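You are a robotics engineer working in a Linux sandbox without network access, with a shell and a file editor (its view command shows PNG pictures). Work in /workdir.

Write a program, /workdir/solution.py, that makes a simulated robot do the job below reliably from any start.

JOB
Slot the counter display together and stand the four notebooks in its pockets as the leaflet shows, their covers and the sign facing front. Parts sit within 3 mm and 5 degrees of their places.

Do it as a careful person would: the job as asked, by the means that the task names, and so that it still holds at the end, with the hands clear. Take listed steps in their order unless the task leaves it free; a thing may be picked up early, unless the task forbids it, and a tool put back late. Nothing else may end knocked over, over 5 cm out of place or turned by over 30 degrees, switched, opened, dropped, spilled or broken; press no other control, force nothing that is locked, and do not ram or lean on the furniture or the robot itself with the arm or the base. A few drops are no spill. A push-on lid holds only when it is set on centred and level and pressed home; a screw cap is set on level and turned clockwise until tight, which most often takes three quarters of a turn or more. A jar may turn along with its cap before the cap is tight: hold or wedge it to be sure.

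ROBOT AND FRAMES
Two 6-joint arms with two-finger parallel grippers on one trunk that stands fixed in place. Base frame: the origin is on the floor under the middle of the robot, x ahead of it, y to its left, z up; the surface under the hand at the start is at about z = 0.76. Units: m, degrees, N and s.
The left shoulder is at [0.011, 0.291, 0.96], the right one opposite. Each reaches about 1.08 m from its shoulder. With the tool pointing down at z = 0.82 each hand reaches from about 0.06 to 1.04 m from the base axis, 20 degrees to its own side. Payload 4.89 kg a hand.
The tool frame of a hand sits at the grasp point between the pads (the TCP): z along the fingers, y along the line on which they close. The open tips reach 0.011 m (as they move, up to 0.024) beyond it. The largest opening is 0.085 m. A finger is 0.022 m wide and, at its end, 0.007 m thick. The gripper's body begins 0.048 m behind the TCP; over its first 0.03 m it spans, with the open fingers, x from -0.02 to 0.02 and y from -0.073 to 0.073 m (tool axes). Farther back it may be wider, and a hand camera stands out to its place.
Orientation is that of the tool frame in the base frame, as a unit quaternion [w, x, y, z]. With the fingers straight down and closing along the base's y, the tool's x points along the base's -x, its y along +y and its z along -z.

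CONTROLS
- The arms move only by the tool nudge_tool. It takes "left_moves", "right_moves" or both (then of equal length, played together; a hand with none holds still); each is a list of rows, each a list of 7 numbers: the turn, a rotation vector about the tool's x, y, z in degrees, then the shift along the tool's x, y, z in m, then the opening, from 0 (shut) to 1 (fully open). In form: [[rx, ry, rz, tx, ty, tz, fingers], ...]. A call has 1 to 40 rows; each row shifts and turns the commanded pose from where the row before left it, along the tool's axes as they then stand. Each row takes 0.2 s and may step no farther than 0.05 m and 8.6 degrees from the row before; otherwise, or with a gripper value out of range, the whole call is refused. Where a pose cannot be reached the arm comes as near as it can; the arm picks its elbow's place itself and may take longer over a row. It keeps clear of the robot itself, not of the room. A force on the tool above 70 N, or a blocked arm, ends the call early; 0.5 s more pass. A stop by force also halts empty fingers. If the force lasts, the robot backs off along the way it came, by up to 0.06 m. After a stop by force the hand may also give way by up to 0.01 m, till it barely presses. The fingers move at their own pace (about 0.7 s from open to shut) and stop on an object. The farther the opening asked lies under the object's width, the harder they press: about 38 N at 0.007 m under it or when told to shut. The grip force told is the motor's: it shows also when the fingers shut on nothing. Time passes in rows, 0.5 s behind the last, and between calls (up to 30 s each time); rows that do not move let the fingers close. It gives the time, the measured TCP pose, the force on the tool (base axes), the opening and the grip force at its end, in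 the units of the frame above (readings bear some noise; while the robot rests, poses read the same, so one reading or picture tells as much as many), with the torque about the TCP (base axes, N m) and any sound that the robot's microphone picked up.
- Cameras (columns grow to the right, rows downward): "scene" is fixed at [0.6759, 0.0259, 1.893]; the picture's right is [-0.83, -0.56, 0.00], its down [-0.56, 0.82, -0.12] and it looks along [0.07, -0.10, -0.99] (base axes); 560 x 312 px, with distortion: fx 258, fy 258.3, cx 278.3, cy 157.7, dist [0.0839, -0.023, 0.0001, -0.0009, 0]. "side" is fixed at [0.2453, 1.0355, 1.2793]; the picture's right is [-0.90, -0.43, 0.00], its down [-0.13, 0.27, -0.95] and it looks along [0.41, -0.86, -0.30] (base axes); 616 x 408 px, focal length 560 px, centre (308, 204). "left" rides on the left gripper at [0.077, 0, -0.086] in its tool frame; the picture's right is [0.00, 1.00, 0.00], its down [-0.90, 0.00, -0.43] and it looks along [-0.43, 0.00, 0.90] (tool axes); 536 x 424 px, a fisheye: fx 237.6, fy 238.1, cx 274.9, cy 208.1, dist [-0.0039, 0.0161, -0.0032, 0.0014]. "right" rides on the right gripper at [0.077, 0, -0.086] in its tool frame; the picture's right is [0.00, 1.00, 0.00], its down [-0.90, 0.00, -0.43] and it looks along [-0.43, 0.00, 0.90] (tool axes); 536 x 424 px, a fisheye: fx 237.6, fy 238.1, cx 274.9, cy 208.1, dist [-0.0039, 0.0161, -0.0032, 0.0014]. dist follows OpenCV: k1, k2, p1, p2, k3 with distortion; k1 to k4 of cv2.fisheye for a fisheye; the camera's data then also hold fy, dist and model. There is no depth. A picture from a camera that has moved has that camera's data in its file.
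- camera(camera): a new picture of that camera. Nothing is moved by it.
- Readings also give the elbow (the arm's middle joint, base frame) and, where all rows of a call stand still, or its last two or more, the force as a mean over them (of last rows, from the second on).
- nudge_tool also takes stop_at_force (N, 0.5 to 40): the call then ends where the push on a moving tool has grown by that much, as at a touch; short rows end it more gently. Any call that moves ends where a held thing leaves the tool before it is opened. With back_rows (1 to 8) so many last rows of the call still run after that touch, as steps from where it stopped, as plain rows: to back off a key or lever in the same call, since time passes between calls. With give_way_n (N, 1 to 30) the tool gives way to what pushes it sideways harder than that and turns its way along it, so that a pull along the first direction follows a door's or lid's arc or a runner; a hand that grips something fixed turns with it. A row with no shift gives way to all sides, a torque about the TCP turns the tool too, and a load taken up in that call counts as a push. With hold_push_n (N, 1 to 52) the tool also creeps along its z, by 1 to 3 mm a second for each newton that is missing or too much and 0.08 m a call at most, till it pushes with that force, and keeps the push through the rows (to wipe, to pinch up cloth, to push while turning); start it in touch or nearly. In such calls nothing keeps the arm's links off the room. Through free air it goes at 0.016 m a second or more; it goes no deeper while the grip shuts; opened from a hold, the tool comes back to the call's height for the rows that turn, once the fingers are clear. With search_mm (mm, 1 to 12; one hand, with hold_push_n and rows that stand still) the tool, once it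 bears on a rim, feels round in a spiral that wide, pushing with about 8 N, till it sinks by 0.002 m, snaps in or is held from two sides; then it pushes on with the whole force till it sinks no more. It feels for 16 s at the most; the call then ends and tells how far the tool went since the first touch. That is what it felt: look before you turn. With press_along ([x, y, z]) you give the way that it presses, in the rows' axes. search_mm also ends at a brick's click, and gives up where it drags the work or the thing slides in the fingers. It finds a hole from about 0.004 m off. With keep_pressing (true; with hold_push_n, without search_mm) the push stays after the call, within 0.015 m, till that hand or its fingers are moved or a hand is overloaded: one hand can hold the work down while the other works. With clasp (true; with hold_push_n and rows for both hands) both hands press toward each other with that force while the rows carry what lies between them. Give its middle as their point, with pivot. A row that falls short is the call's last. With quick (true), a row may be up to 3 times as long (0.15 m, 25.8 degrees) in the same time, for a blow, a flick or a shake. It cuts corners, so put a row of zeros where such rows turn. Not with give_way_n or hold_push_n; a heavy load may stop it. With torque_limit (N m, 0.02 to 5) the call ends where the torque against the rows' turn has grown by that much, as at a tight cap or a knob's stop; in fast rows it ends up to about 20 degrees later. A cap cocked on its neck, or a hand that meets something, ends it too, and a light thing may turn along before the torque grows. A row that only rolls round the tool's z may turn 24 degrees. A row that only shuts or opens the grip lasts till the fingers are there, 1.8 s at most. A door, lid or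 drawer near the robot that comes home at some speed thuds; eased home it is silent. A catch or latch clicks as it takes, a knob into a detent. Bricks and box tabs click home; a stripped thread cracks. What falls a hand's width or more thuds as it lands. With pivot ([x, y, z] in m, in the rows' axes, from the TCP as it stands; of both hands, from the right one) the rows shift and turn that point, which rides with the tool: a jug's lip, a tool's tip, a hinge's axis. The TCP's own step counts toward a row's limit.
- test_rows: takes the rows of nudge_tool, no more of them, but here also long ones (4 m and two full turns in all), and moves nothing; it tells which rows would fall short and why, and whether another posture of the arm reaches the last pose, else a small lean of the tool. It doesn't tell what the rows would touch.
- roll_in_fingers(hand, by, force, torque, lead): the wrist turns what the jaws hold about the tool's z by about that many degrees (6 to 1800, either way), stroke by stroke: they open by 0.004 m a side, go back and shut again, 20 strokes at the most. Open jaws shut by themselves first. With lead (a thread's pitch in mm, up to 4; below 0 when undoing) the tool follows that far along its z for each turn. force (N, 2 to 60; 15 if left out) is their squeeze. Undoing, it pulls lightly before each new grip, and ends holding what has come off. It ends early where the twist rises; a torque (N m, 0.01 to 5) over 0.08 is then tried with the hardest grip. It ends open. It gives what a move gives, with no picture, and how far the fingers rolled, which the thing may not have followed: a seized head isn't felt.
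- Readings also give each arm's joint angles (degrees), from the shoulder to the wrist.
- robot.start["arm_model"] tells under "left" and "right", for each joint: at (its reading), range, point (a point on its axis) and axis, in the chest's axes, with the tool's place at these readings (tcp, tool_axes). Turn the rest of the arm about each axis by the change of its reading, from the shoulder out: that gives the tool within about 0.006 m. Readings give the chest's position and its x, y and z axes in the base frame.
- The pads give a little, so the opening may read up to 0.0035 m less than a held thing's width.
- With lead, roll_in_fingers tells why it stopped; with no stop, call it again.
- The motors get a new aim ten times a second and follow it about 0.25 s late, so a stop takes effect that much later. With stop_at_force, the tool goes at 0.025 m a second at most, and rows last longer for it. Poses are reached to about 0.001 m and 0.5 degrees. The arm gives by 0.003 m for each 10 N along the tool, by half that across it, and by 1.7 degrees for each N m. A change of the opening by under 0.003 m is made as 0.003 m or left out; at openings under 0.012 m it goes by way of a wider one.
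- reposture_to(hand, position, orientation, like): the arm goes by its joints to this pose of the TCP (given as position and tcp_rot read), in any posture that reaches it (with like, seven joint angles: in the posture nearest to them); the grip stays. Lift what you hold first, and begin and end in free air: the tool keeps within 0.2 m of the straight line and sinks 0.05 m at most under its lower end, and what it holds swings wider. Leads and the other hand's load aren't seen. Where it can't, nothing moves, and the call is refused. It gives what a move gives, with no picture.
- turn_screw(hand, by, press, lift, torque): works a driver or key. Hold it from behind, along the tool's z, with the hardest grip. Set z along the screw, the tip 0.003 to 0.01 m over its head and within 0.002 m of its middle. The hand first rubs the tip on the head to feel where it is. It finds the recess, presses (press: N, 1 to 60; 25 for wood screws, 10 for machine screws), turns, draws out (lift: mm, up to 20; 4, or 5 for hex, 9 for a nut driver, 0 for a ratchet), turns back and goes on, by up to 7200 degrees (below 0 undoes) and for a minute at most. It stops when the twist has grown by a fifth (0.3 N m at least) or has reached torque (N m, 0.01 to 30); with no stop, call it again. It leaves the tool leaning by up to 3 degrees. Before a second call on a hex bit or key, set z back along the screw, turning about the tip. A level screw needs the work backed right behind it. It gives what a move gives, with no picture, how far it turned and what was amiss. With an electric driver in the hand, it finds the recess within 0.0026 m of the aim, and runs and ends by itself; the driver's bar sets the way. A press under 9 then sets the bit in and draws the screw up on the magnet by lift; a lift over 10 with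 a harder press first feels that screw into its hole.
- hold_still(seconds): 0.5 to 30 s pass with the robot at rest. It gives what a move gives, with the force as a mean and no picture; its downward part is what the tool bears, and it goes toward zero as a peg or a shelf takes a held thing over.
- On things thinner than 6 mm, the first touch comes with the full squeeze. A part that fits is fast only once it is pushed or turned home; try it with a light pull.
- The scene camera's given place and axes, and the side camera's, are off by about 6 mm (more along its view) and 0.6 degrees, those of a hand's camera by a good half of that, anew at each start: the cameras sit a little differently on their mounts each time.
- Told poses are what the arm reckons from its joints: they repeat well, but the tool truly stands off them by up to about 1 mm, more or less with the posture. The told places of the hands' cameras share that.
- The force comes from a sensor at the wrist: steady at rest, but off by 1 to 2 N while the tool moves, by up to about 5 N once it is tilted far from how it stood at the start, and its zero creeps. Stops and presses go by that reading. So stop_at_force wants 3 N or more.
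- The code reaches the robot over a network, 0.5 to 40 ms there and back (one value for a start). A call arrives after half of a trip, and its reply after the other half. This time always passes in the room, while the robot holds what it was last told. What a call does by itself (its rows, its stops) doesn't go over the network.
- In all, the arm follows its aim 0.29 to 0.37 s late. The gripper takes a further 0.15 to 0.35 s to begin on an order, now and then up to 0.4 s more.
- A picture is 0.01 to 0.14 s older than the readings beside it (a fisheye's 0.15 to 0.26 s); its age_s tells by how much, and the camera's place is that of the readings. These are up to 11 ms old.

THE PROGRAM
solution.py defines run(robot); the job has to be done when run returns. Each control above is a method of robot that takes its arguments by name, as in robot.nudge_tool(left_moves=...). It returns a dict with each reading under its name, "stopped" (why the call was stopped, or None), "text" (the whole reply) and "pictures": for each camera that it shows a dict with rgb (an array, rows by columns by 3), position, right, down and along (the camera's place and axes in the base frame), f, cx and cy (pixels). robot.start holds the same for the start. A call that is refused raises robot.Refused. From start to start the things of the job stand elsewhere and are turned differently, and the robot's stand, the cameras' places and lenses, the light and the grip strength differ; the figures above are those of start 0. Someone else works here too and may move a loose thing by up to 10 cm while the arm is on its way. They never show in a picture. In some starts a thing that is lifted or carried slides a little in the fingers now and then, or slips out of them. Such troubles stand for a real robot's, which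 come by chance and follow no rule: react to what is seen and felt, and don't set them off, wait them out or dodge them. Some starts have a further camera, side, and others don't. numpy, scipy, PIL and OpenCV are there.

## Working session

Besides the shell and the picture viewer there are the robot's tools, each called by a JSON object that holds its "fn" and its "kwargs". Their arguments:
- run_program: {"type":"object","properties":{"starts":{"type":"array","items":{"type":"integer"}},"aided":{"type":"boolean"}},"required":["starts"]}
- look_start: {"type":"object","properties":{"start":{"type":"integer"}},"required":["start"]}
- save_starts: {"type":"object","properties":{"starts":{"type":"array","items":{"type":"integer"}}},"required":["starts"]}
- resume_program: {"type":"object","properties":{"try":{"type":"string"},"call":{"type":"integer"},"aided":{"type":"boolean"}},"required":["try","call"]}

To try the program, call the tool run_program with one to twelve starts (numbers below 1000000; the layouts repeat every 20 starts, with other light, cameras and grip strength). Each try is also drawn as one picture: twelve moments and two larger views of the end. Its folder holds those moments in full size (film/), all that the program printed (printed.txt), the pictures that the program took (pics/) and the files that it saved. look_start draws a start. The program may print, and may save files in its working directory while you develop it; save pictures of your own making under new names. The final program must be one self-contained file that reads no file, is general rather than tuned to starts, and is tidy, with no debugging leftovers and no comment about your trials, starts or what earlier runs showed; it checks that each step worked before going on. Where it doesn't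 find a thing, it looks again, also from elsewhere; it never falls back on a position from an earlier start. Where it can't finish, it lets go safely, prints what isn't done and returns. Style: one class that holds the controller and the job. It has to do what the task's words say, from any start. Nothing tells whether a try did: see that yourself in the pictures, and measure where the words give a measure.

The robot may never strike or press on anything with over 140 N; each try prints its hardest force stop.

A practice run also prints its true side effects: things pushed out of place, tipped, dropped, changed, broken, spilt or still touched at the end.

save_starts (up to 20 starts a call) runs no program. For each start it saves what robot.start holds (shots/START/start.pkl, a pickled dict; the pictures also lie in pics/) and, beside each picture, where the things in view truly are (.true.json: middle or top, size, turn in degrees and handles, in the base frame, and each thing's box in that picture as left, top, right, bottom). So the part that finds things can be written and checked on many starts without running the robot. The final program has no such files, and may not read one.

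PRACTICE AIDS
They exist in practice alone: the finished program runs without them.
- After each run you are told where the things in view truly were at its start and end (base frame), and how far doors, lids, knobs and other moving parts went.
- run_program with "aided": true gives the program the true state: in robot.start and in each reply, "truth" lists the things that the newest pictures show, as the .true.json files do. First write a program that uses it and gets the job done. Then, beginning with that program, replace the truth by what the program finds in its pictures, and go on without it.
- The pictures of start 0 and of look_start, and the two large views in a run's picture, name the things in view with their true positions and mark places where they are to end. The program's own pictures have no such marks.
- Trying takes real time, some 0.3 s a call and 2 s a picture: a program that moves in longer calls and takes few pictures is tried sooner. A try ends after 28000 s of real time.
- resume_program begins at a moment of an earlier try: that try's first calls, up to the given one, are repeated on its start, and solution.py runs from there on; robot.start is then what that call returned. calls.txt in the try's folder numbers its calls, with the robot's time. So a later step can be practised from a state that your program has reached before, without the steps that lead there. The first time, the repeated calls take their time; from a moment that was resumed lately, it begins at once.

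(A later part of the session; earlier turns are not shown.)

```bash
cd /workdir && sed -n 1,300p src/d_ctl.py
```

```text
# ---------------------------------------------------------------- the controller and the job

CAMERA_AIM = unit(np.array([-0.3, 0.0, 0.95]))
LEAST_ROOM = 8.4 * MM
FAIR_MATCH = 0.45
GOOD_MATCH = 0.55
DETOUR_COST = 0.6
HAND_OVER_COST = 5
ATTEMPTS = 6
SAG = 0.025
LIFT = 0.11
TIPPED = 78
HEAVIEST_PART = 2.8
AIM_GAINS = np.repeat((0.6, 0.3), 3)
PARKED = {hand: shift(0.45, 0.36 * SIDE[hand], 1.12) @ DOWN for hand in HANDS}
NoWay = LookupError


class DisplayBuilder:
    """Drives both arms and builds the display. A step that fails raises RuntimeError."""

    def __init__(self, robot):
        self.robot = robot
        self.reading = robot.start
        self.troubles = (RuntimeError, NoWay, robot.Refused)
        chest = frame(robot.start["chest position"], np.array(robot.start["chest axes"]).T)
        self.arms = {hand: arm_geometry(robot.start["arm_model"][hand], chest) for hand in HANDS}
        self.aim = {hand: self.tool(hand) for hand in HANDS}
        self.opening = {hand: FULL_GAP for hand in HANDS}
        self.held = {hand: None for hand in HANDS}
        self.mounts = {hand: Record(pose=np.eye(4), on=None) for hand in HANDS}
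        self.cameras = {hand: inverse(self.tool(hand)) @ camera_pose(robot.start["pictures"][hand])
                        for hand in HANDS}
        self.poor_views = []
        self.table = TABLE
        self.bodies = []
        self.build_kit()

    def build_kit(self):
        """The base, the racks, and the parts with their seats in the racks and in the display.

        A seat has the part's pose in it, the height at which the part enters it, the play that
        the part has there, and whether its mouth has to be felt for. A snug seat also has the
        part's corners to press on: one for any hand, or one for the left and one for the right."""
        def body(name, shape, **more):
            return Record(name=name, shape=shape, on=None, pose=np.eye(4), support=0.0, **more)

        def seat(on, pose, mouth, play, narrow=False, corners=()):
            return Record(on=on, pose=pose, mouth=mouth * MM, hover=(mouth + 20) * MM + SAG, play=play,
                          narrow=narrow,
                          corners=[Record(place=shift(x * MM, 0, z * MM), outward=way) for x, z, way in corners])

        def rack(name, heading, half_width, half_length, height, rows, half_gap):
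            made = body(name, rack_shape(half_width, half_length, height, rows, half_gap), heading=heading)
            made.seats = [seat(made, shift(0, y * MM, RACK_FLOOR * MM), height - RACK_FLOOR,
                               spread((1.5, 0.3, 0.2), (1.2, 0.1, 0.2)), narrow=True) for y in rows]
            return made

        def part(name, shape, start, home):
            made = body(name, shape, seat=start, home=home, faces=face_grasps(shape), edges=edge_grasps(shape),
                        middle=frame((shape.low + shape.high) / 2), thickness=2 * shape.high[1],
                        colour=shape.colours[-1], done=False)
            made.on, made.pose = start.on, start.pose
            return made

        self.base = base = body("base", base_shape(), heading=0)
        self.leaflet = body("leaflet", leaflet_shape(), heading=0)
        self.racks = [rack("panel rack", -90, 85, 99, 30, (-75, -25, 25, 75), 2.5),
                      rack("notebook rack", -90, 50, 99, 43, (-75, -25, 25, 75), 4),
                      rack("cheek rack", 0, 33, 64, 26, (-40, 0, 40), 2.5)]
        panel_seats, notebook_seats, cheek_seats = (made.seats for made in self.racks)
        cheek, across, close = cheek_shape(), turn("z", -90), spread(0.3, (0.7, 0.2, 0.2))
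        cheeks = [part(name + " cheek", cheek, start,
                       seat(base, shift(0, y * MM, (BASE_TOP - TAB) * MM), TAB, close, narrow=True,
                            corners=[(14.4, 96, -1)]))
                  for name, start, y in zip(("left", "middle", "right"), cheek_seats[::-1], CHEEK_PLACES)]
        panels = [part(name, panel_shape(name), start,
                       seat(base, shift(CHEEK_SLOTS[name][0] * MM, 0, BASE_TOP * MM) @ across, mouth, close,
                            corners=[(112 * way, PANEL_HEIGHTS[name], way) for way in (-1, 1)]))
                  for name, start, mouth in zip(PANEL_HEIGHTS, panel_seats, (47, 59, 71, 80))]
        notebooks = {colour: part(colour + " notebook", notebook_shape(colour), start,
                                  seat(base, frame(np.array(POCKETS[colour]) * MM) @ across, mouth,
                                       spread((1.5, 1.5, 0.3), (2, 0.3, 1))))
                     for colour, start, mouth in zip(("green", "purple", "red", "orange"), notebook_seats,
                                                     (80, 75, 80, 75))}
        self.panels, self.notebooks = panels[:3], [notebooks[colour] for colour in POCKETS]
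        self.parts = cheeks + self.panels + self.notebooks + panels[3:]

    # ------------------------------------------------------------ readings

    def tool(self, hand):
        axes = Rotation.from_quat(np.roll(self.reading[hand + "_tcp_rot"], -1)).as_matrix()
        return frame(self.reading[hand + "_position"], axes)

    def joints(self, hand):
        return np.array(self.reading[hand + "_joint angles"])[self.arms[hand].used] * DEG

    def gap(self, hand):
        return float(np.clip(self.reading[hand + "_finger_gap"], 0, FULL_GAP))

    def force(self, hand):
        return np.array(self.reading[hand + "_ft_force"])

    def besides(self, part):
        return [body for body in self.bodies if body is not part]

    def holding(self):
        return next((hand for hand in HANDS if self.held[hand]), None)

    def robot_balls(self, hand, tool=None, gap=None):
        """Balls of an arm and its hand, as they stand or with the tool at another pose."""
        arm = self.arms[hand]
        joints = self.joints(hand)[None] if tool is None else solve_joints(arm, tool[None])[0]
        tool = self.tool(hand) if tool is None else tool
        balls = gripper_balls(round(self.gap(hand), 3) if gap is None else gap)
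        return np.concatenate([placed(tool, balls), forward(arm, joints)[1][0]])

    def in_the_way(self, hand, tool, gap):
        """The balls of the robot that may hide things from a hand's camera."""
        own = gripper_balls(round(gap, 3))
        own = placed(tool, own[own[:, 0] < 0.05])
        return np.concatenate([own + (0, 0, 0, MM), self.robot_balls(OTHER[hand]) + (0, 0, 0, 2 * MM)])

    def look(self, hand):
        picture = self.robot.camera(camera=hand)["pictures"][hand]
        return make_view(picture, self.mounts[hand], self.in_the_way(hand, self.tool(hand), self.gap(hand)))

    def imagine(self, hand, tool):
        """The view, without a picture, that an open hand would have from a pose."""
        return Record(lens=self.robot.start["pictures"][hand], told=tool @ self.cameras[hand],
                      mount=self.mounts[hand], slack=np.eye(4), balls=self.in_the_way(hand, tool, FULL_GAP))

    # ------------------------------------------------------------ motion

    def rows(self, hand, poses):
        """Rows that take a hand through poses."""
        steps = [to_step(inverse(first) @ last) for first, last in zip([self.aim[hand]] + poses, poses)]
        opening = min(1.0, self.opening[hand] / FULL_GAP)
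        return [[float(value) for value in (*step[3:] / DEG, *step[:3], opening)] for step in steps]

    def follow(self, hand, goal, at_rest):
        """Keep track of the robot's commanded pose, from which rows count, and of the held part."""
        stopped, tool = self.reading["stopped"], self.tool(hand)
        if stopped and "row's line" in stopped:
            way = unit(goal[:3, 3] - self.aim[hand][:3, 3])
            goal = frame(goal[:3, 3] + way * (way @ (tool - goal)[:3, 3]), goal[:3, :3])
        elif stopped:
            goal = tool
        elif at_rest:
            error = to_step(inverse(goal) @ tool)
            goal = goal @ to_pose(error * np.where(np.abs(error) > spread(2, 0.8), 1, AIM_GAINS))
        self.aim[hand] = goal
        if self.held[hand]:
            self.held[hand].part.pose = tool @ self.held[hand].pose

    def send(self, paths, **options):
        """Move each hand through its poses, one row each; give the reason if the robot stopped early."""
        count = max(map(len, paths.values()))
        for first in range(0, count, 40):
            pieces = {hand: poses[first:first + 40] for hand, poses in paths.items()}
            moves = {hand + "_moves": self.rows(hand, poses) for hand, poses in pieces.items()}
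            self.reading = self.robot.nudge_tool(**moves, **options)
            for hand, poses in pieces.items():
                self.follow(hand, poses[-1], first + 40 >= count)
            if self.reading["stopped"]:
                break
        return self.reading["stopped"]

    def lines(self, goals, step=0.02, rest=2, **options):
        """Move each hand straight to its goal."""
        distance, angle = np.max([apart(self.aim[hand], goal) for hand, goal in goals.items()], 0)
        count = int(np.ceil(max(distance / step, angle / 5, 1e-6)))
        shares = np.minimum(1, np.arange(1, count + rest + 1) / count)
        return self.send({hand: [between(self.aim[hand], goal, share) for share in shares]
                          for hand, goal in goals.items()}, **options)

    def line(self, hand, goal, step=0.02, rest=2, **options):
        return self.lines({hand: goal}, step, rest, **options)

    def set_fingers(self, hand, opening):
        if abs(opening - self.opening[hand]) > MM:
            self.opening[hand] = opening
            self.send({hand: [self.aim[hand]] * 3})

    def clearances(self, hand, joints, gap, other, ignore=None):
        """For each set of joint angles, the distances from an arm to each body, the table, and the
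        other arm's balls. A load counts too, with room to sag, unless it is the body to ignore."""
        tools, links = forward(self.arms[hand], joints)
        balls, hold = [placed(tools, gripper_balls(gap)), links], self.held[hand]
        if hold and hold.part is not ignore:
            load, ignore = placed(tools @ hold.pose, plate_balls(hold.part.shape, 2 * MM)), hold.part
            balls += [load, load[:, ::2] - (0, 0, SAG, 0)]
        balls = np.concatenate(balls, 1)
        return np.stack([body_clearance(balls, body) for body in self.besides(ignore)]
                        + [(balls[..., 2] - balls[..., 3]).min(1) - self.table, ball_clearance(balls, other) / 2], 1)

    def route(self, hand, goal, gap):
        """Joint angles of the corners of a free way from where the hand is to the goal.

        The way keeps a margin from everything, which may shrink toward an end that is tight."""
        arm, other = self.arms[hand], self.robot_balls(OTHER[hand])
        poses = np.array([self.aim[hand], goal])
        ends = solve_joints(arm, poses)[0]
        at_ends = self.clearances(hand, ends, gap, other)
        at_ends -= 0.2 * np.abs(at_ends) + MM

        def free(joints):
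            away = cdist(forward(arm, joints)[0][:, :3, 3], poses[:, :3, 3])
            needed = np.minimum(0.02, (at_ends + 0.08 * away[..., None]).min(1))
            return np.all(self.clearances(hand, joints, gap, other) >= needed, 1)

        def free_between(first, last):
            line = np.linspace(first, last, 2 + int(np.linalg.norm((first - last) * LEVERS) / 0.008))
            return free(line[len(line) // 8::4]).all() and free(line).all()

        def samples(count=60):
            chance = np.random.default_rng(0)
            for size in (0.5, 0.8, 1, 0.3) * 4:
                share = np.clip(chance.uniform(-0.5, 1.5, (count, 1)), 0, 1)
                tools = forward(arm, ends[0] + share * (ends[1] - ends[0]))[0]
                ways = chance.normal((-0.04, 0, 0.1), (0.1, 0.14, 0.07), (count, 3))
                tools[:, :3, 3] += size * ways * (chance.random((count, 3)) < (0.5, 0.5, 0.9))
                turns = size * chance.normal(0, 0.3, (count, 3)) * (chance.random((count, 1)) < 0.3)
                joints, ease = solve_joints(arm, tools @ to_pose(np.c_[0 * turns, turns]))
                yield from joints[(ease > 8) & free(joints)]

        way = list(ends) if free_between(*ends) else find_way(*ends, samples(), free_between)
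        if way is None:
            raise NoWay(f"the {hand} hand finds no free way")
        return way

    def travel(self, hand, goal, opening=None, **options):
        """Move round obstacles to a pose, slowing at the corners.

        The fingers open on the way, but they close only at its end."""
        opening = self.opening[hand] if opening is None else opening
        pace = 0.025 if self.held[hand] else 0.036
        for _ in range(3):
            distance, angle = apart(self.aim[hand], goal)
            if distance < 0.5 * MM and angle < 0.2:
                break
            corners = self.route(hand, goal, round(max(self.gap(hand), opening), 3))
            poses = []
            for first, last in zip(corners, corners[1:]):
                fine = forward(self.arms[hand], np.linspace(first, last, 9))[0]
                distance, angle = np.max(list(map(apart, fine[:-1], fine[1:])), 0) * 8
                count = int(max(distance / pace, angle / 6)) + 4
                speeds = np.minimum(3, np.minimum(np.arange(count) + 0.5, count - 0.5 - np.arange(count)))
                shares = np.cumsum(speeds)[:, None] / speeds.sum()
                poses += list(forward(self.arms[hand], first + shares * (last - first))[0])
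            self.opening[hand] = max(opening, self.opening[hand])
            stopped = self.send({hand: poses + [goal] * 3}, **options)
            self.check_hold(hand)
            if stopped:
                raise RuntimeError(f"the {hand} hand was stopped on its way: {stopped}")
        if apart(self.aim[hand], goal)[0] > 5 * MM:
            raise NoWay(f"the {hand} hand does not reach its goal")
        self.set_fingers(hand, opening)

    def park(self, hand):
        """Take a hand aside; if it is boxed in, the other one makes room first."""
        try:
            self.travel(hand, PARKED[hand])
        except NoWay:
            self.travel(OTHER[hand], PARKED[OTHER[hand]])
            self.travel(hand, PARKED[hand])

    def bears_on(self, hand, width):
        """Whether the shut fingers stand as far apart as a thing of that width keeps them."""
        return abs(self.gap(hand) - width) < (2.5 if width < 0.01 else 4.5) * MM

    def check_hold(self, hand):
        hold = self.held[hand]
        if hold and self.gap(hand) < hold.width and not self.bears_on(hand, hold.width):
            self.held[hand] = None
            self.bodies = self.besides(hold.part)
            raise RuntimeError(f"the {hold.part.name} left the fingers")

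    # ------------------------------------------------------------ looking

    def viewpoints(self, hand, target, cost, others):
        """Free tool poses whose camera looks at the target, the cheapest first.

        cost is given the tool poses, the directions from the target to the camera, and the
        camera's distances. Places near a view that has just proved poor come late."""
        yaw, lean, side, distance = lattice(around(120, 15), np.arange(-60, 31, 10), around(45, 15),
                                            (0.19, 0.23, 0.28, 0.34)).T
        axes = Rotation.from_euler("ZYX", np.c_[yaw, lean, side], degrees=True).as_matrix()
        tools = np.tile(np.eye(4), (len(axes), 1, 1))
        tools[:, :3, :3] = axes @ DOWN[:3, :3]
        outward = -tools[:, :3, :3] @ CAMERA_AIM
        eyes = target + outward * distance[:, None]
        tools[:, :3, 3] = eyes - tools[:, :3, :3] @ self.cameras[hand][:3, 3]
        joints, ease = solve_joints(self.arms[hand], tools)
        costs = (cost(tools, outward, distance) + np.maximum(0, 30 - ease) / 60
                 + np.maximum(0, 65 * DEG - joints[:, 3]))
        for view in self.poor_views:
            costs += np.linalg.norm(eyes - view.told[:3, 3], axis=1) < 0.08
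```

```bash
cd /workdir && sed -n 300,580p src/d_ctl.py
```

```text
            costs += np.linalg.norm(eyes - view.told[:3, 3], axis=1) < 0.08
        for index in np.argsort(costs):
            if ease[index] > 15 and self.clearances(hand, joints[index][None], FULL_GAP, others).min() > 0.025:
                yield tools[index]

    def go_to_first(self, hand, poses):
        """Go, with open fingers, to the first of the poses that the hand finds a way to."""
        for pose in islice(poses, 6):
            try:
                return self.travel(hand, pose, FULL_GAP)
            except NoWay:
                continue
        raise NoWay(f"the {hand} hand finds no place to look from")

    def look_at(self, hand, target, wish, distance):
        """Take a picture of a point, with the tool turned about as wished."""
        def cost(tools, _, distances):
            return turned(tools, wish) + 4 * np.abs(distances - distance)

        self.go_to_first(hand, self.viewpoints(hand, target, cost, self.robot_balls(OTHER[hand])))
        return self.look(hand)

    def find(self, views, body, near=None):
        """Search the table for the base or a rack with its parts; give how well it matches."""
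        members = family(body, self.bodies)
        others = [other for other in self.bodies if all(other is not member for member in members)]
        spots = lattice(np.arange(0.45, 1.11, 0.015), np.arange(-0.7, 0.71, 0.015))
        if near is not None:
            spots = spots[np.linalg.norm(spots - near[:2], axis=1) < 0.2]
        for other in others:
            probes = np.insert(spots, 2, TABLE + 4 * MM, 1)
            local = carry(inverse(other.pose), probes)
            spots = spots[np.min([solid_distance(block, local) for block in other.shape.solids], 0) > 0.015]
        points = np.concatenate([carry(inverse(body.pose) @ m.pose, m.shape.skin[:, 0]) for m in members])
        colours = np.concatenate([m.shape.colours for m in members])
        pick = np.nonzero(~np.isin(colours, ("white", "any")) & (points[:, 2] > 10 * MM))[0]
        pick = np.random.default_rng(0).permutation(pick)[:120]
        poses = np.tile(turn("z", body.heading), (len(spots), 1, 1))
        poses[:, :3, 3] = np.insert(spots, 2, TABLE, 1)
        rough = sum(look_up(view, view.tints, [view.names.index(c) for c in colours[pick]],
                            points[pick], poses).mean(1) for view in views)
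        trials = []
        count, yaws = (10, around(28, 4)) if body is self.leaflet else (3, around(60, 12))
        for _ in range(count):
            centre = spots[rough.argmax()]
            rough = np.where(np.linalg.norm(spots - centre, axis=1) < 0.08, -1, rough)
            for yaw in yaws:
                relocate(body, shift(*centre, self.table) @ turn("z", body.heading + yaw), self.bodies)
                steps = lattice(around(0.048, 0.008), around(0.048, 0.008), [0], [0], [0], [0])
                trials.append((search(views, body, self.bodies, steps, coarse=True), body.pose))
        results = []
        for _, pose in sorted(trials, key=lambda trial: -trial[0])[:5]:
            relocate(body, pose, self.bodies)
            self.shuffle(views, body, 0.012, 9, coarse=True)
            results.append((self.shuffle(views, body, 0.004, 3), body.pose))
        score, pose = max(results, key=lambda result: result[0])
        relocate(body, pose, self.bodies)
        return score

    def shuffle(self, views, body, reach, angle, coarse=False):
        """Search about the present place of a thing that stands on the table."""
        steps = lattice(around(reach, reach / 3), around(reach, reach / 3), [0], [0], [0],
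                        around(angle, angle / 3) * DEG)
        return search(views, body, self.bodies, steps, coarse=coarse)

    def freedoms(self, body):
        """How far a thing on the table, and each part in it, may be from where it is expected."""
        heading = np.arctan2(body.pose[1, 0], body.pose[0, 0]) / DEG
        level = shift(*body.pose[:2, 3], self.table) @ turn("z", heading)
        return ([(body, spread((5, 5, 1), (0.15, 0.15, 3)), level)]
                + [(part, part.seat.play, part.seat.pose) for part in family(body, self.bodies)[1:]])

    def match(self, views, members):
        return agreement(views, members, self.bodies, STILL).mean()

    def fit(self, views, holder, free, reaches):
        """Fit a holder and its parts to the edges; a part that does not fit may be leaning."""
        members = family(holder, self.bodies)
        refine(views, members, self.bodies, free, reaches)
        doubtful = [part for part in members[1:] if part.support < 0.5 and part.shape.high[2] > 0.1]
        for part in doubtful:
            part.pose = holder.pose @ part.seat.pose
            leans = np.outer(around(3 * part.seat.play[3], 0.3 * DEG), np.eye(6)[3])
            search(views, part, self.bodies, leans, shift(z=0.01))
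        if doubtful:
            refine(views, members, self.bodies, free, reaches)

    def locate(self, views, body):
        """Bring the place of the base or a rack up to date; tell whether the views show it."""
        members = family(body, self.bodies)
        before = [member.pose for member in members]
        for effort in range(3):
            if effort == 1:
                self.shuffle(views, body, 0.012, 6, coarse=True)
            elif effort == 2:
                self.find(views, body, near=body.pose[:3, 3])
            self.shuffle(views, body, 0.003, 0.9)
            self.fit(views, body, self.freedoms(body), (3, 2, 1.5, 1.5))
            if self.match(views, members) > GOOD_MATCH:
                return True
            for member, pose in zip(members, before):
                member.pose = pose
        return False

    def survey(self):
        """Find the base and the racks from above, from further places if need be."""
        for hand in HANDS:
            start = self.aim[hand]
            self.line(hand, frame(np.r_[start[:2, 3], max(1.15, start[2, 3])], start[:3, :3]), 0.03, 0)
        missing = [self.base] + self.racks
        for x, y, lean in ((0.58, 0.24, -10), (0.65, 0.4, 0), (0.5, 0.15, -20)):
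            for hand in HANDS:
                self.line(hand, shift(x, y * SIDE[hand], 1.15) @ turn("y", lean) @ DOWN, 0.03, 4)
            views = [self.look(hand) for hand in HANDS]
            for body in list(missing):
                members = family(body, self.parts)
                self.bodies += members
                if self.find(views, body) > FAIR_MATCH:
                    missing = [other for other in missing if other is not body]
                else:
                    del self.bodies[-len(members):]
            if not missing:
                return views
        raise RuntimeError("not found: " + ", ".join(body.name for body in missing))

    def calibrate(self, hand):
        """Work out how the camera sits on the hand from several views of the base."""
        base, mount, views = self.base, self.mounts[hand], []
        side = SIDE[hand]
        for yaw, lean, tilt in ((0, 0, 0), (0, -35, 0), (-70 * side, -10, 0), (-20 * side, 0, -30 * side),
                                (0, 10, 20 * side), (60 * side, 0, 0)):
            wish = turn("z", yaw) @ turn("y", lean) @ turn("x", tilt) @ DOWN
            views.append(self.look_at(hand, carry(base.pose, (0, 0, BASE_TOP * MM)), wish, 0.22))
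        self.shuffle(views, base, 0.009, 2, coarse=True)
        level = frame(np.r_[base.pose[:2, 3], TABLE], base.pose[:3, :3])
        free = [(mount, spread(4, 0.4), np.eye(4)), (base, spread((10, 10, 2), (0.1, 0.1, 2)), level)]
        refine(views, [base], self.bodies, free, (8, 6, 4, 3))
        free += [(view, spread(0.3, 0.05), np.eye(4)) for view in views]
        refine(views, [base], self.bodies, free, (2, 1.5, 1.5))
        if base.support < 0.5:
            mount.pose = np.eye(4)
            self.find(views[-1:], base, near=base.pose[:3, 3])
            raise RuntimeError(f"the {hand} camera does not see the base clearly")
        self.table = base.pose[2, 3]
        self.park(hand)
        return views

    def fit_stray(self, views, part, play, reaches=(3, 2, 1.5, 1.5), scales=()):
        """Fit a part that is in no seat to the edges, after searches at the scales; give its match."""
        chance = np.random.default_rng(0)
        for scale in scales:
            search(views, part, self.bodies, jitter(chance, scale * play, 300), part.middle, scale > 0.3)
        refine(views, [part], self.bodies, [(part, play, part.pose)], reaches)
        return self.match(views, [part])

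    def likelihood(self, views, part):
        """How well a fallen part matches the views, covers what has its colour, and rests on something."""
        others, skin = self.besides(part), part.shape.skin[::1 + len(part.shape.skin) // 200, 0]
        balls = placed(part.pose, plate_balls(part.shape, 0))
        rest = min([balls[:, 2].min() - self.table] + [body_clearance(balls, body) for body in others])
        return (self.match(views, [part]) - 15 * max(0, abs(rest) - 3 * MM) - min(0.15, 250 * crossing(part, others))
                + 0.3 * evidence(views, part.colour, others, carry(part.pose, skin)).mean())

    def rockings(self, views, part, pose, axis):
        """The poses that match best when a plate is rocked about one of its axes and moved across it."""
        steps, results = np.zeros((221, 6)), []
        steps[:, [1, 2 if axis == "x" else 0]] = lattice(around(0.032, 0.004), around(0.024, 0.004))
        for angle in around(72, 6):
            part.pose = pose @ part.middle @ turn(axis, angle) @ inverse(part.middle)
            results.append((search(views, part, self.bodies, steps, part.middle, coarse=True), part.pose))
        return [pose for _, pose in sorted(results, key=lambda result: -result[0])[:3]]

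    def hunt(self, views, part, spot):
        """Search near a spot for a fallen part, which may lie in any way; tell whether it shows."""
        before, results = part.pose, []
        candidates = list(likely_poses(views, part, self.bodies, spot))
        self.bodies.append(part)

        def consider(pose, play, scales, favour=0.0):
            part.pose = pose
            self.fit_stray(views, part, play, scales=scales)
            results.append(Record(score=self.likelihood(views, part) + favour, pose=part.pose, play=play))
            results.sort(key=lambda result: -result.score)

        for pose, play in candidates:
            consider(pose, play, (1, 0.7, 0.5, 0.3), 0.03 * (play is FLAT_PLAY))
        for seat in (part.seat, part.home):
            consider(seat.on.pose @ seat.pose, FREE_PLAY, (0.5, 0.3))
            consider(seat.on.pose @ seat.pose, 2 * seat.play, (), 0.07)
        leaning = [result.pose for result in results if result.play is FREE_PLAY]
        for axis in "xz" if results[0].score < 1 else "":
            for pose in self.rockings(views, part, leaning[0], axis):
                consider(pose, FREE_PLAY, (0.5, 0.3))
        best, flipped = results[0], []
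        for flip in (np.eye(4), turn("x", 180), turn("y", 180), turn("z", 180)):
            part.pose = best.pose @ part.middle @ flip @ inverse(part.middle)
            score = self.fit_stray(views, part, best.play, (4, 3, 2, 1.5)) + print_match(views, part, self.bodies)
            flipped.append((score - apart(before, part.pose)[1] / 9000, part.pose))
        part.pose, part.play = max(flipped, key=lambda result: result[0])[1], best.play
        self.fit_stray(views, part, part.play, (1.5,))
        if agreement(views, [part], self.bodies, STILL).min() > 0.45 and part.support > 0.45:
            return True
        part.pose, self.bodies = before, self.besides(part)
        return False

    def sight(self, views, part):
        """Bring the place of a part that is in no seat up to date; tell whether the views show it."""
        before, play = part.pose, np.maximum(part.play, spread(1, 0.3))
        for scales in ((), (1, 0.7, 0.5, 0.3), (3, 2, 1.5, 1, 0.7, 0.5, 0.3)):
            if self.fit_stray(views, part, play, (4, 3, 2, 1.5), scales) > GOOD_MATCH and part.support > 0.5:
                return True
            part.pose = before
        return False

    # ------------------------------------------------------------ choosing a grasp

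    def stand_off(self, part, grasp):
        """The tool pose, in the part's frame, from which the open fingers slide onto it."""
        skin = carry(inverse(grasp), part.shape.skin[:, 0])
        depth = 0.024 - skin[np.abs(skin[:, 0]) < 0.016, 2].min(initial=0.024)
        return grasp @ shift(z=-depth - 0.012)

    def sweep(self, part, pose, grasp, rise):
        """Tool poses on the way onto a part at a pose, and up with it."""
        tool, stand_off = pose @ grasp, pose @ self.stand_off(part, grasp)
        return np.array([between(tool, stand_off, share) for share in (0, 0.25, 0.5, 1)]
                        + [shift(z=rise * share) @ tool for share in (0.3, 0.6, 1)])

    def choose_grasp(self, part, grasps, places, hands=HANDS, beside=NOWHERE, fits=None):
        """The hand and the grasp that serve best at all places, each a pose of the part and a rise.

        beside has balls, in the part's frame, that the hand has to keep off; fits is a further test."""
        poses, gap = grasps.poses, grasps.opening
        stations = [station for pose, rise in places for station in (pose, shift(z=rise) @ pose)]
        from_above = np.all([(pose @ poses)[:, 2, 2] < 0.05 for pose, _ in places], 0)
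        costs = []
        for hand in hands if len(poses) else ():
            solved = [solve_joints(self.arms[hand], station @ poses) for station in stations]
            ease = np.min([ease for _, ease in solved], 0)
            roll = np.max([np.abs(joints[:, 5]) for joints, _ in solved], 0)
            cost = grasps.costs + np.maximum(0, 35 - ease) / 25 + 0.03 * roll ** 2
            cost += 0.2 * (SIDE[hand] * (stations[0][1, 3] - stations[-1][1, 3]) < 0)
            costs += list(np.where((ease > 10) & from_above, cost, np.inf))
        order = np.argsort(costs)[:np.isfinite(costs).sum()]
        best = Record(cost=np.inf, hand=None)
        for first in range(0, len(order), 100):
            batch = order[first:first + 100]
            if costs[batch[0]] > best.cost:
                break
            local = placed(poses[batch % len(poses)], gripper_balls(gap))
            room = np.full(len(batch), 8 * MM)
            for pose, _ in places:
                balls = np.concatenate([carry(pose, local[..., :3]), local[..., 3:]], -1)
                room = np.minimum(room, (balls[..., 2] - balls[..., 3]).min(1) - self.table)
                for body in self.besides(part):
                    if np.linalg.norm(body.pose[:2, 3] - pose[:2, 3]) < 0.45:
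                        room = np.minimum(room, body_clearance(balls, body, 8 * MM))
            free = room > 3 * MM
            if free.any():
                room[free] = np.minimum(room[free], ball_clearance(local[free], beside, 0.016) / 2)
            for index, least in zip(batch, room):
                if least > 3 * MM and costs[index] + 60 * (8 * MM - least) < best.cost:
                    hand, grasp = hands[index // len(poses)], poses[index % len(poses)]
                    tools = np.concatenate([self.sweep(part, pose, grasp, rise) for pose, rise in places])
                    joints, ease = solve_joints(self.arms[hand], tools)
                    least = min(least, self.clearances(hand, joints, gap, NOWHERE, part).min())
                    cost = costs[index] + 60 * (8 * MM - least)
                    if least > 3 * MM and ease.min() > 10 and cost < best.cost and (not fits or fits(hand, grasp)):
                        best = Record(cost=cost, hand=hand, grasp=grasp, kind=grasps, final=False)
        return best

    def plan_grasp(self, part, seat, pose=None, **limits):
        """The hand and the grasp that serve best where the part is and, if any does, in the seat too."""
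        start = (part.pose if pose is None else pose, part.seat.hover if part.on else LIFT)
        plan = self.choose_grasp(part, part.faces, [start, (seat.on.pose @ seat.pose, seat.hover)], **limits)
        if plan.hand:
            plan.final = True
        else:
            plan = self.choose_grasp(part, part.faces, [start], **limits)
            plan.cost += HAND_OVER_COST
        return plan
```

```bash
cd /workdir && cat src/z_dbg.py && cat x30.py
```

```text
# ================================================================ DEBUG APPENDIX (not in the final program)
import os, pickle, sys, time, traceback
np.set_printoptions(precision=2, suppress=True, linewidth=200)
LOG = []


def all_bodies(J):
    return [J.base] + J.racks + J.parts + [J.leaflet]


def all_seats(J):
    return [s for r in J.racks for s in r.seats] + [p.home for p in J.parts]


def dump_state(J):
    B, S = all_bodies(J), all_seats(J)
    idx = lambda L, x: next((i for i, y in enumerate(L) if y is x), None)
    return dict(bodies=[dict(pose=b.pose.copy(), on=idx(B, b.on), seat=idx(S, getattr(b, 'seat', None)), done=getattr(b, 'done', None), flat=getattr(b, 'play', None) is FLAT_PLAY) for b in B],
                used=[idx(B, b) for b in J.bodies], table=J.table, aim=dict(J.aim), opening=dict(J.opening),
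                held={h: v and dict(vars(v), part=idx(B, v.part)) for h, v in J.held.items()},
                mounts={h: m.pose.copy() for h, m in J.mounts.items()},
                reading={k: v for k, v in J.reading.items() if k not in ('pictures', 'truth')})


def load_state(J, d):
    B, S = all_bodies(J), all_seats(J)
    for b, e in zip(B, d['bodies']):
        b.pose, b.on = e['pose'].copy(), None if e['on'] is None else B[e['on']]
        if e['done'] is not None:
            b.seat, b.done = None if e['seat'] is None else S[e['seat']], e['done']
            b.play = FLAT_PLAY if e.get('flat') else FREE_PLAY
    J.bodies = [B[i] for i in d['used']]
    J.table, J.aim, J.opening, J.reading = d['table'], dict(d['aim']), dict(d['opening']), d['reading']
    J.held = {h: v and Record(**dict(v, part=B[v['part']])) for h, v in d['held'].items()}
    for h in HANDS:
        J.mounts[h].pose = d['mounts'][h].copy()


def yaw_of(pose):
    return np.degrees(np.arctan2(pose[1, 0], pose[0, 0]))


def mmdeg(pose):
    s = to_step(pose)
    return '%s %s' % (s[:3] / MM, s[3:] / DEG)


class Spy:
    def __init__(self, robot):
        self.robot, self.start, self.Refused, self.n, self.truth, self.t = robot, robot.start, robot.Refused, 0, None, 0
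        self.known = {}

    def __getattr__(self, name):
        def call(**k):
            r = getattr(self.robot, name)(**k)
            self.n += 1
            self.t = r.get('time', self.t)
            if r.get('truth'):
                self.truth = r['truth']
                for t in self.truth:
                    if 'holder' in t['name'] or 'base' in t['name']:
                        old = self.known.get(t['name'], t)
                        if np.linalg.norm(np.subtract(t['centre'], old['centre'])) > 0.0035 or abs(t['yaw'] - old['yaw']) > 1.5:
                            LOG.append('[%3d %4.0fs] ### MOVED %s %s %s -> %s %s' % (self.n, self.t, t['name'], old['centre'], old['yaw'], t['centre'], t['yaw']))
                    self.known[t['name']] = t
            return r
        return call


class Debug(DisplayBuilder):
    depth, npic, ncase = 0, 0, 0

    def log(self, *a):
        line = '[%3d %4.0fs] ' % (self.robot.n, self.robot.t) + ' '.join(map(str, a))
        LOG.append(line)
        if '!!!!' in line or 'LOST' in line or 'Traceback' in line:
            print(line[:330], flush=True)

    def case(self, kind, state, **more):
        if hasattr(self, "run_dir"):
            return
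        self.ncase += 1
        pickle.dump(dict(kind=kind, before=state, after=dump_state(self), **more), open('case_%03d_%s.pkl' % (self.ncase, kind), 'wb'))

    def look(self, hand):
        view = super().look(hand)
        self.npic += 1
        view.index = self.npic
        lens = dict(view.lens, rgb=cv2.imencode('.png', view.lens['rgb'])[1])
        pickle.dump(dict(lens=lens, hand=hand, balls=view.balls, truth=self.robot.truth), open('view_%03d.pkl' % self.npic, 'wb'))
        return view

    def send(self, paths, **options):
        r = super().send(paths, **options)
        for hand, poses in paths.items():
            e = inverse(poses[-1]) @ self.tool(hand)
            d, a = apart(poses[-1], self.tool(hand))
            lines = [l for l in self.reading['text'].split('\n') if l.split(':')[0] not in self.reading and l.strip()]
            if options.get('stop_at_force') == 20:
                self.log('  arc', hand, self.force(hand), (r or '')[:50])
            elif (r and not (options.get('stop_at_force') and 'changed by' in r and (self.held[hand] or not self.opening[hand]))) or (not r and (d > 2.5 * MM or a > 0.8)) or lines:
                self.log('  send', hand, len(poses), {k: v for k, v in options.items() if k != 'press_along'}, 'err', mmdeg(e), 'F', self.force(hand), 'gap %.1f' % (self.gap(hand) / MM), (r or '')[:110], [l[:200] for l in lines if not r or r not in l])
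        return r

    def versus(self, body):
        if not self.robot.truth:
            return ''
        key = body.name.replace('rack', 'holder').split()
        c = carry(body.pose, (body.shape.low + body.shape.high) / 2)
        T = [t for t in self.robot.truth if key[-1] in t['name'] and (key[0] in t['name'] or key[-1] == 'cheek') and ('holder' in t['name']) == ('holder' in key)]
        if not T:
            return ''
        t = min(T, key=lambda t: np.linalg.norm(c - t['centre']))
        return 'vs truth %s yaw %.1f tilt %s' % ((c - t['centre']) / MM, (yaw_of(body.pose) - t['yaw'] + 45) % 90 - 45, t.get('tilt'))

    def find(self, views, body, near=None):
        s = dump_state(self)
        r = super().find(views, body, near)
        self.case('find', s, views=[v.index for v in views], body=body.name, near=near)
        self.log('find', body.name, 'score %.2f' % r, body.pose[:3, 3] / MM, '%.1f' % yaw_of(body.pose), self.versus(body), 'case', self.ncase)
        return r

    def locate(self, views, body):
        s, p = dump_state(self), body.pose
        r = super().locate(views, body)
        self.case('locate', s, views=[v.index for v in views], body=body.name)
        m = family(body, self.bodies)
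        self.log('locate', body.name, r, 'agree', agreement(views, m, self.bodies, np.eye(4)[None])[:, 0], 'sup', np.array([b.support for b in m]), 'moved', mmdeg(inverse(p) @ body.pose), self.versus(body), 'case', self.ncase)
        return r

    def calibrate(self, hand):
        s, n = dump_state(self), self.npic
        try:
            return super().calibrate(hand)
        finally:
            self.case('calibrate', s, views=list(range(n + 1, self.npic + 1)), hand=hand)
            self.log('calibrate', hand, mmdeg(self.mounts[hand].pose), 'base', self.base.pose[:3, 3] / MM, 'sup %.2f' % self.base.support, self.versus(self.base), 'case', self.ncase)

    def measure_hold(self, hand, seat):
        s, n, hold = dump_state(self), self.npic, self.held[hand]
        p, b = hold.pose, seat.on.pose
        try:
            super().measure_hold(hand, seat)
        finally:
            self.case('hold', s, views=list(range(n + 1, self.npic + 1)), hand=hand, seat=[i for i, x in enumerate(all_seats(self)) if x is seat][0])
            part = hold.part
            self.log('hold', part.name, 'vs seat', mmdeg(inverse(seat.on.pose @ seat.pose) @ part.pose), '| in hand', mmdeg(inverse(p) @ hold.pose), '| holder', mmdeg(inverse(b) @ seat.on.pose), 'sup %.2f %.2f' % (part.support, seat.on.support), 'case', self.ncase)

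    def lower(self, hand, seat, level, force):
        f, part = self.force(hand), self.held[hand].part
        super().lower(hand, seat, level, force)
        self.log('lower', force, 'vs seat', mmdeg(inverse(seat.on.pose @ seat.pose) @ part.pose), 'dF', self.force(hand) - f)

    def pressing_way(self, hand, part, corner, rise):
        w = super().pressing_way(hand, part, corner, rise)
        joints, ease = solve_joints(self.arms[hand], w)
        self.log('way', hand, part.name, 'z', w[2][:3, 2], 'y', w[2][:3, 1], 'tip', carry(inverse(self.base.pose) @ w[2], (0, 0, finger_tip(0))) / MM, 'room', self.clearances(hand, joints, 0.0, self.robot_balls(OTHER[hand]), part).min(1) / MM)
        return w

    def draw_out(self, hand, seat):
        f = self.held[hand].unloaded
        super().draw_out(hand, seat)
        self.log('draw_out', bool(self.held[hand]), 'dF', self.force(hand) - f)

    def mend(self, part):
        self.log('!!! mend', part.name)
        super().mend(part)

    def press(self, tools, force):
        r = super().press(tools, force)
        self.log('press', force / MM, r / MM, *['%s %.1f d %s F %s' % (h, (inverse(t) @ self.tool(h))[2, 3] / t[2, 2] / MM, (self.tool(h) - t)[:2, 3] / MM, self.force(h)) for h, t in tools.items()], (self.reading['stopped'] or '')[:34])
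        return r

    def seated(self, views, part):
        s = dump_state(self)
        r = super().seated(views, part)
        self.case('seated', s, views=[v.index for v in views], body=part.name)
        self.log('seated', part.name, r, mmdeg(inverse(part.seat.on.pose @ part.seat.pose) @ part.pose), 'sup %.2f' % part.support, self.versus(part), 'case', self.ncase)
        return r

    def finals(self, word):
        self.robot.camera(camera='scene')
        T = self.robot.truth or []
        T = T + [t for k, t in self.robot.known.items() if all(u['name'] != k for u in T)]
        B = [t for t in T if t['name'] == 'display base']
        for p in self.parts if B else []:
            home = shift(*B[0]['centre'][:2], TABLE) @ turn('z', B[0]['yaw'] + 90) @ p.home.pose
            c = carry(home, (p.shape.low + p.shape.high) / 2)
            t = min(T, key=lambda t: np.linalg.norm(c - t['centre']) + (p.name.split()[-1] not in t['name']))
            self.log(word, p.name, (t['centre'] - c) / MM, 'tilt', t.get('tilt'), t['foot_top_z'])

    def settle(self):
        pickle.dump(dump_state(self), open('state_%03d.pkl' % self.robot.n, 'wb'))
        self.log('=== SETTLE')
        self.finals('before')
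        super().settle()

    def get_past(self, hand, seat):
        r = super().get_past(hand, seat)
        self.log('!!! get_past', r)
        return r

    def grip(self, part, plan):
        hand = plan.hand
        try:
            super().grip(part, plan)
        except RuntimeError:
            self.log('missed gap %.1f' % (self.gap(hand) / MM))
            raise
        g = self.held[hand].grasp
        self.log('grip', hand, 'x %d z %d lean %d flip %d' % (g[0, 3] / MM, (g[2, 3] - part.shape.high[2]) / MM, round(np.degrees(np.arctan2(g[0, 2], -g[2, 2]))), g[1, 1] < 0), 'gap %.1f force %s' % (self.gap(hand) / MM, self.reading[hand + '_grasp_force']), 'final', plan.final)

    def hunt(self, views, part, spot):
        s = dump_state(self)
        r = super().hunt(views, part, spot)
        self.case('trace', s, views=[v.index for v in views], body=part.name, spot=spot)
        pickle.dump(dump_state(self), open('state_%03d.pkl' % self.robot.n, 'wb'))
        self.log('!!! hunt', part.name, r, 'at', (part.pose @ part.middle)[:3, 3] / MM, 'normal', part.pose[:3, 1], 'up', part.pose[:3, 2], 'sup %.2f' % part.support, self.versus(part), 'case', self.ncase)
        return r

    def sight(self, views, part):
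        s, p = dump_state(self), part.pose @ part.middle
        r = super().sight(views, part)
        if True:
            self.case('sight', s, views=[v.index for v in views], body=part.name)
            self.log('sight', r, part.name, mmdeg(inverse(p) @ part.pose @ part.middle), 'match %.2f sup %.2f' % (self.match(views, [part]), part.support), self.versus(part), 'case', self.ncase)
        return r

    def tip_up(self, part, plan):
        self.log('!!! tip_up', plan.hand, 'along', plan.tipping.hinge[:3, 0], 'cost %.2f' % plan.cost, 'final', plan.grip.final)
        super().tip_up(part, plan)

    def touch_down(self, hand, tool, clear):
        super().touch_down(hand, tool, clear)
        self.log('touch_down', hand, (self.tool(hand) - tool)[:3, 3] / MM, self.force(hand))

    def take(self, part, plan):
        self.log('take', plan.hand, 'edges' if plan.kind.sink else 'faces', 'F', self.force('left'), self.force('right'))
        super().take(part, plan)

    def slide(self, part, plan):
        self.log('!!! slide', plan.hand, plan.start[:3, 3] / MM, plan.start[:3, 2], plan.step / MM, plan.press)
        super().slide(part, plan)

    def hand_over(self, giver, seat):
        pickle.dump(dump_state(self), open('state_%03d.pkl' % self.robot.n, 'wb'))
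        self.log('!!! hand_over from', giver)
        super().hand_over(giver, seat)

    def move(self, part, seat):
        pickle.dump(dump_state(self), open('state_%03d.pkl' % self.robot.n, 'wb'))
        plan = self.plan_grasp(part, seat)
        g = getattr(plan, 'grasp', np.eye(4))
        self.log('=== MOVE', part.name, 'to', seat.on.name, getattr(plan, 'hand', None), 'x %d z %d lean %d flip %d cost %.2f' % (g[0, 3] / MM, (g[2, 3] - part.shape.high[2]) / MM, round(np.degrees(np.arctan2(g[0, 2], -g[2, 2]))), g[1, 1] < 0, plan.cost))
        try:
            return super().move(part, seat)
        except Exception as e:
            self.log('!!! FAIL', repr(e))
            raise


def guarded(J):
    try:
        J.work()
    except Exception:
        J.log(traceback.format_exc())
    pickle.dump(dump_state(J), open('state_end.pkl', 'wb'))
    try:
        J.finals('final')
    except Exception:
        print(traceback.format_exc())
    J.log('END')
    sys.stdout.flush()
    open('log.txt', 'w').write('\n'.join(LOG) + '\n')


def run(robot):
    pickle.dump({k: v for k, v in robot.start.items()}, open('start.pkl', 'wb'))
    guarded(Debug(Spy(robot)))


def resumed(robot, run, state):
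    start = pickle.load(open('/workdir/runs/%s/start.pkl' % run, 'rb'))
    spy = Spy(robot)
    spy.start = start
    J = Debug(spy)
    pickle.dump(start, open('start.pkl', 'wb'))
    d = pickle.load(open('/workdir/runs/%s/%s' % (run, state), 'rb'))
    load_state(J, d.get('after', d))
    if state.startswith('state_') and state[6:9].isdigit():
        spy.n = int(state[6:9])
    return J
CHANCE = 0.45


class Dropper(Debug):
    fuse, phase = None, None

    def move(self, part, seat):
        if not hasattr(part, 'drawn') and seat is part.home:
            part.drawn = True
            self.fuse = self.rng.choice(['lift', 'carry', 'carry', 'hover']) if self.rng.random() < CHANCE else None
            self.share = dict(lift=self.rng.uniform(0.85, 1), carry=self.rng.uniform(0.1, 0.9), hover=self.rng.uniform(0.8, 1)).get(self.fuse)
        return super().move(part, seat)

    def lift(self, hand, rise, **options):
        self.phase = 'lift'
        super().lift(hand, rise, **options)

    def insert(self, hand, seat):
        self.phase = 'carry'
        super().insert(hand, seat)

    def send(self, paths, **options):
        hand, phase, self.phase = self.holding(), self.phase, None
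        if self.fuse and hand in paths and phase == ('lift' if self.fuse == 'lift' else 'carry'):
            poses, part = paths[hand], self.held[hand].part
            k = max(1, int(self.share * (len(poses) - 2)))
            super().send({hand: poses[:k]}, **options)
            self.log('!!! DROP', part.name, self.fuse, '%.2f' % self.share, (inverse(self.base.pose) @ part.pose @ part.middle)[:3, 3] / MM)
            self.fuse = None
            self.set_fingers(hand, 0.02)
            self.set_fingers(hand, 0.0)
            return 'a held thing left the tool'
        return super().send(paths, **options)

    def build(self):
        self.prepare()
        for part in self.parts:
            try:
                detour = self.plan_detour(part)
                if detour.mover:
                    self.persist(self.move, detour.mover, detour.seat)
                self.persist(self.move, part, part.home)
                part.done = True
            except self.troubles as trouble:
                self.log('!!! LOST', part.name, repr(trouble))
                self.withdraw()
                if part.on is not self.base and 'cheek' in part.name or 'base' in repr(trouble):
                    return
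        if all(part.done for part in self.parts):
            self.settle()


def run(robot):
    pickle.dump({k: v for k, v in robot.start.items()}, open('start.pkl', 'wb'))
    J = Dropper(Spy(robot))
    J.rng = np.random.default_rng(int(abs(robot.start['pictures']['scene']['position'][0]) * 1e5))
    guarded(J)
```

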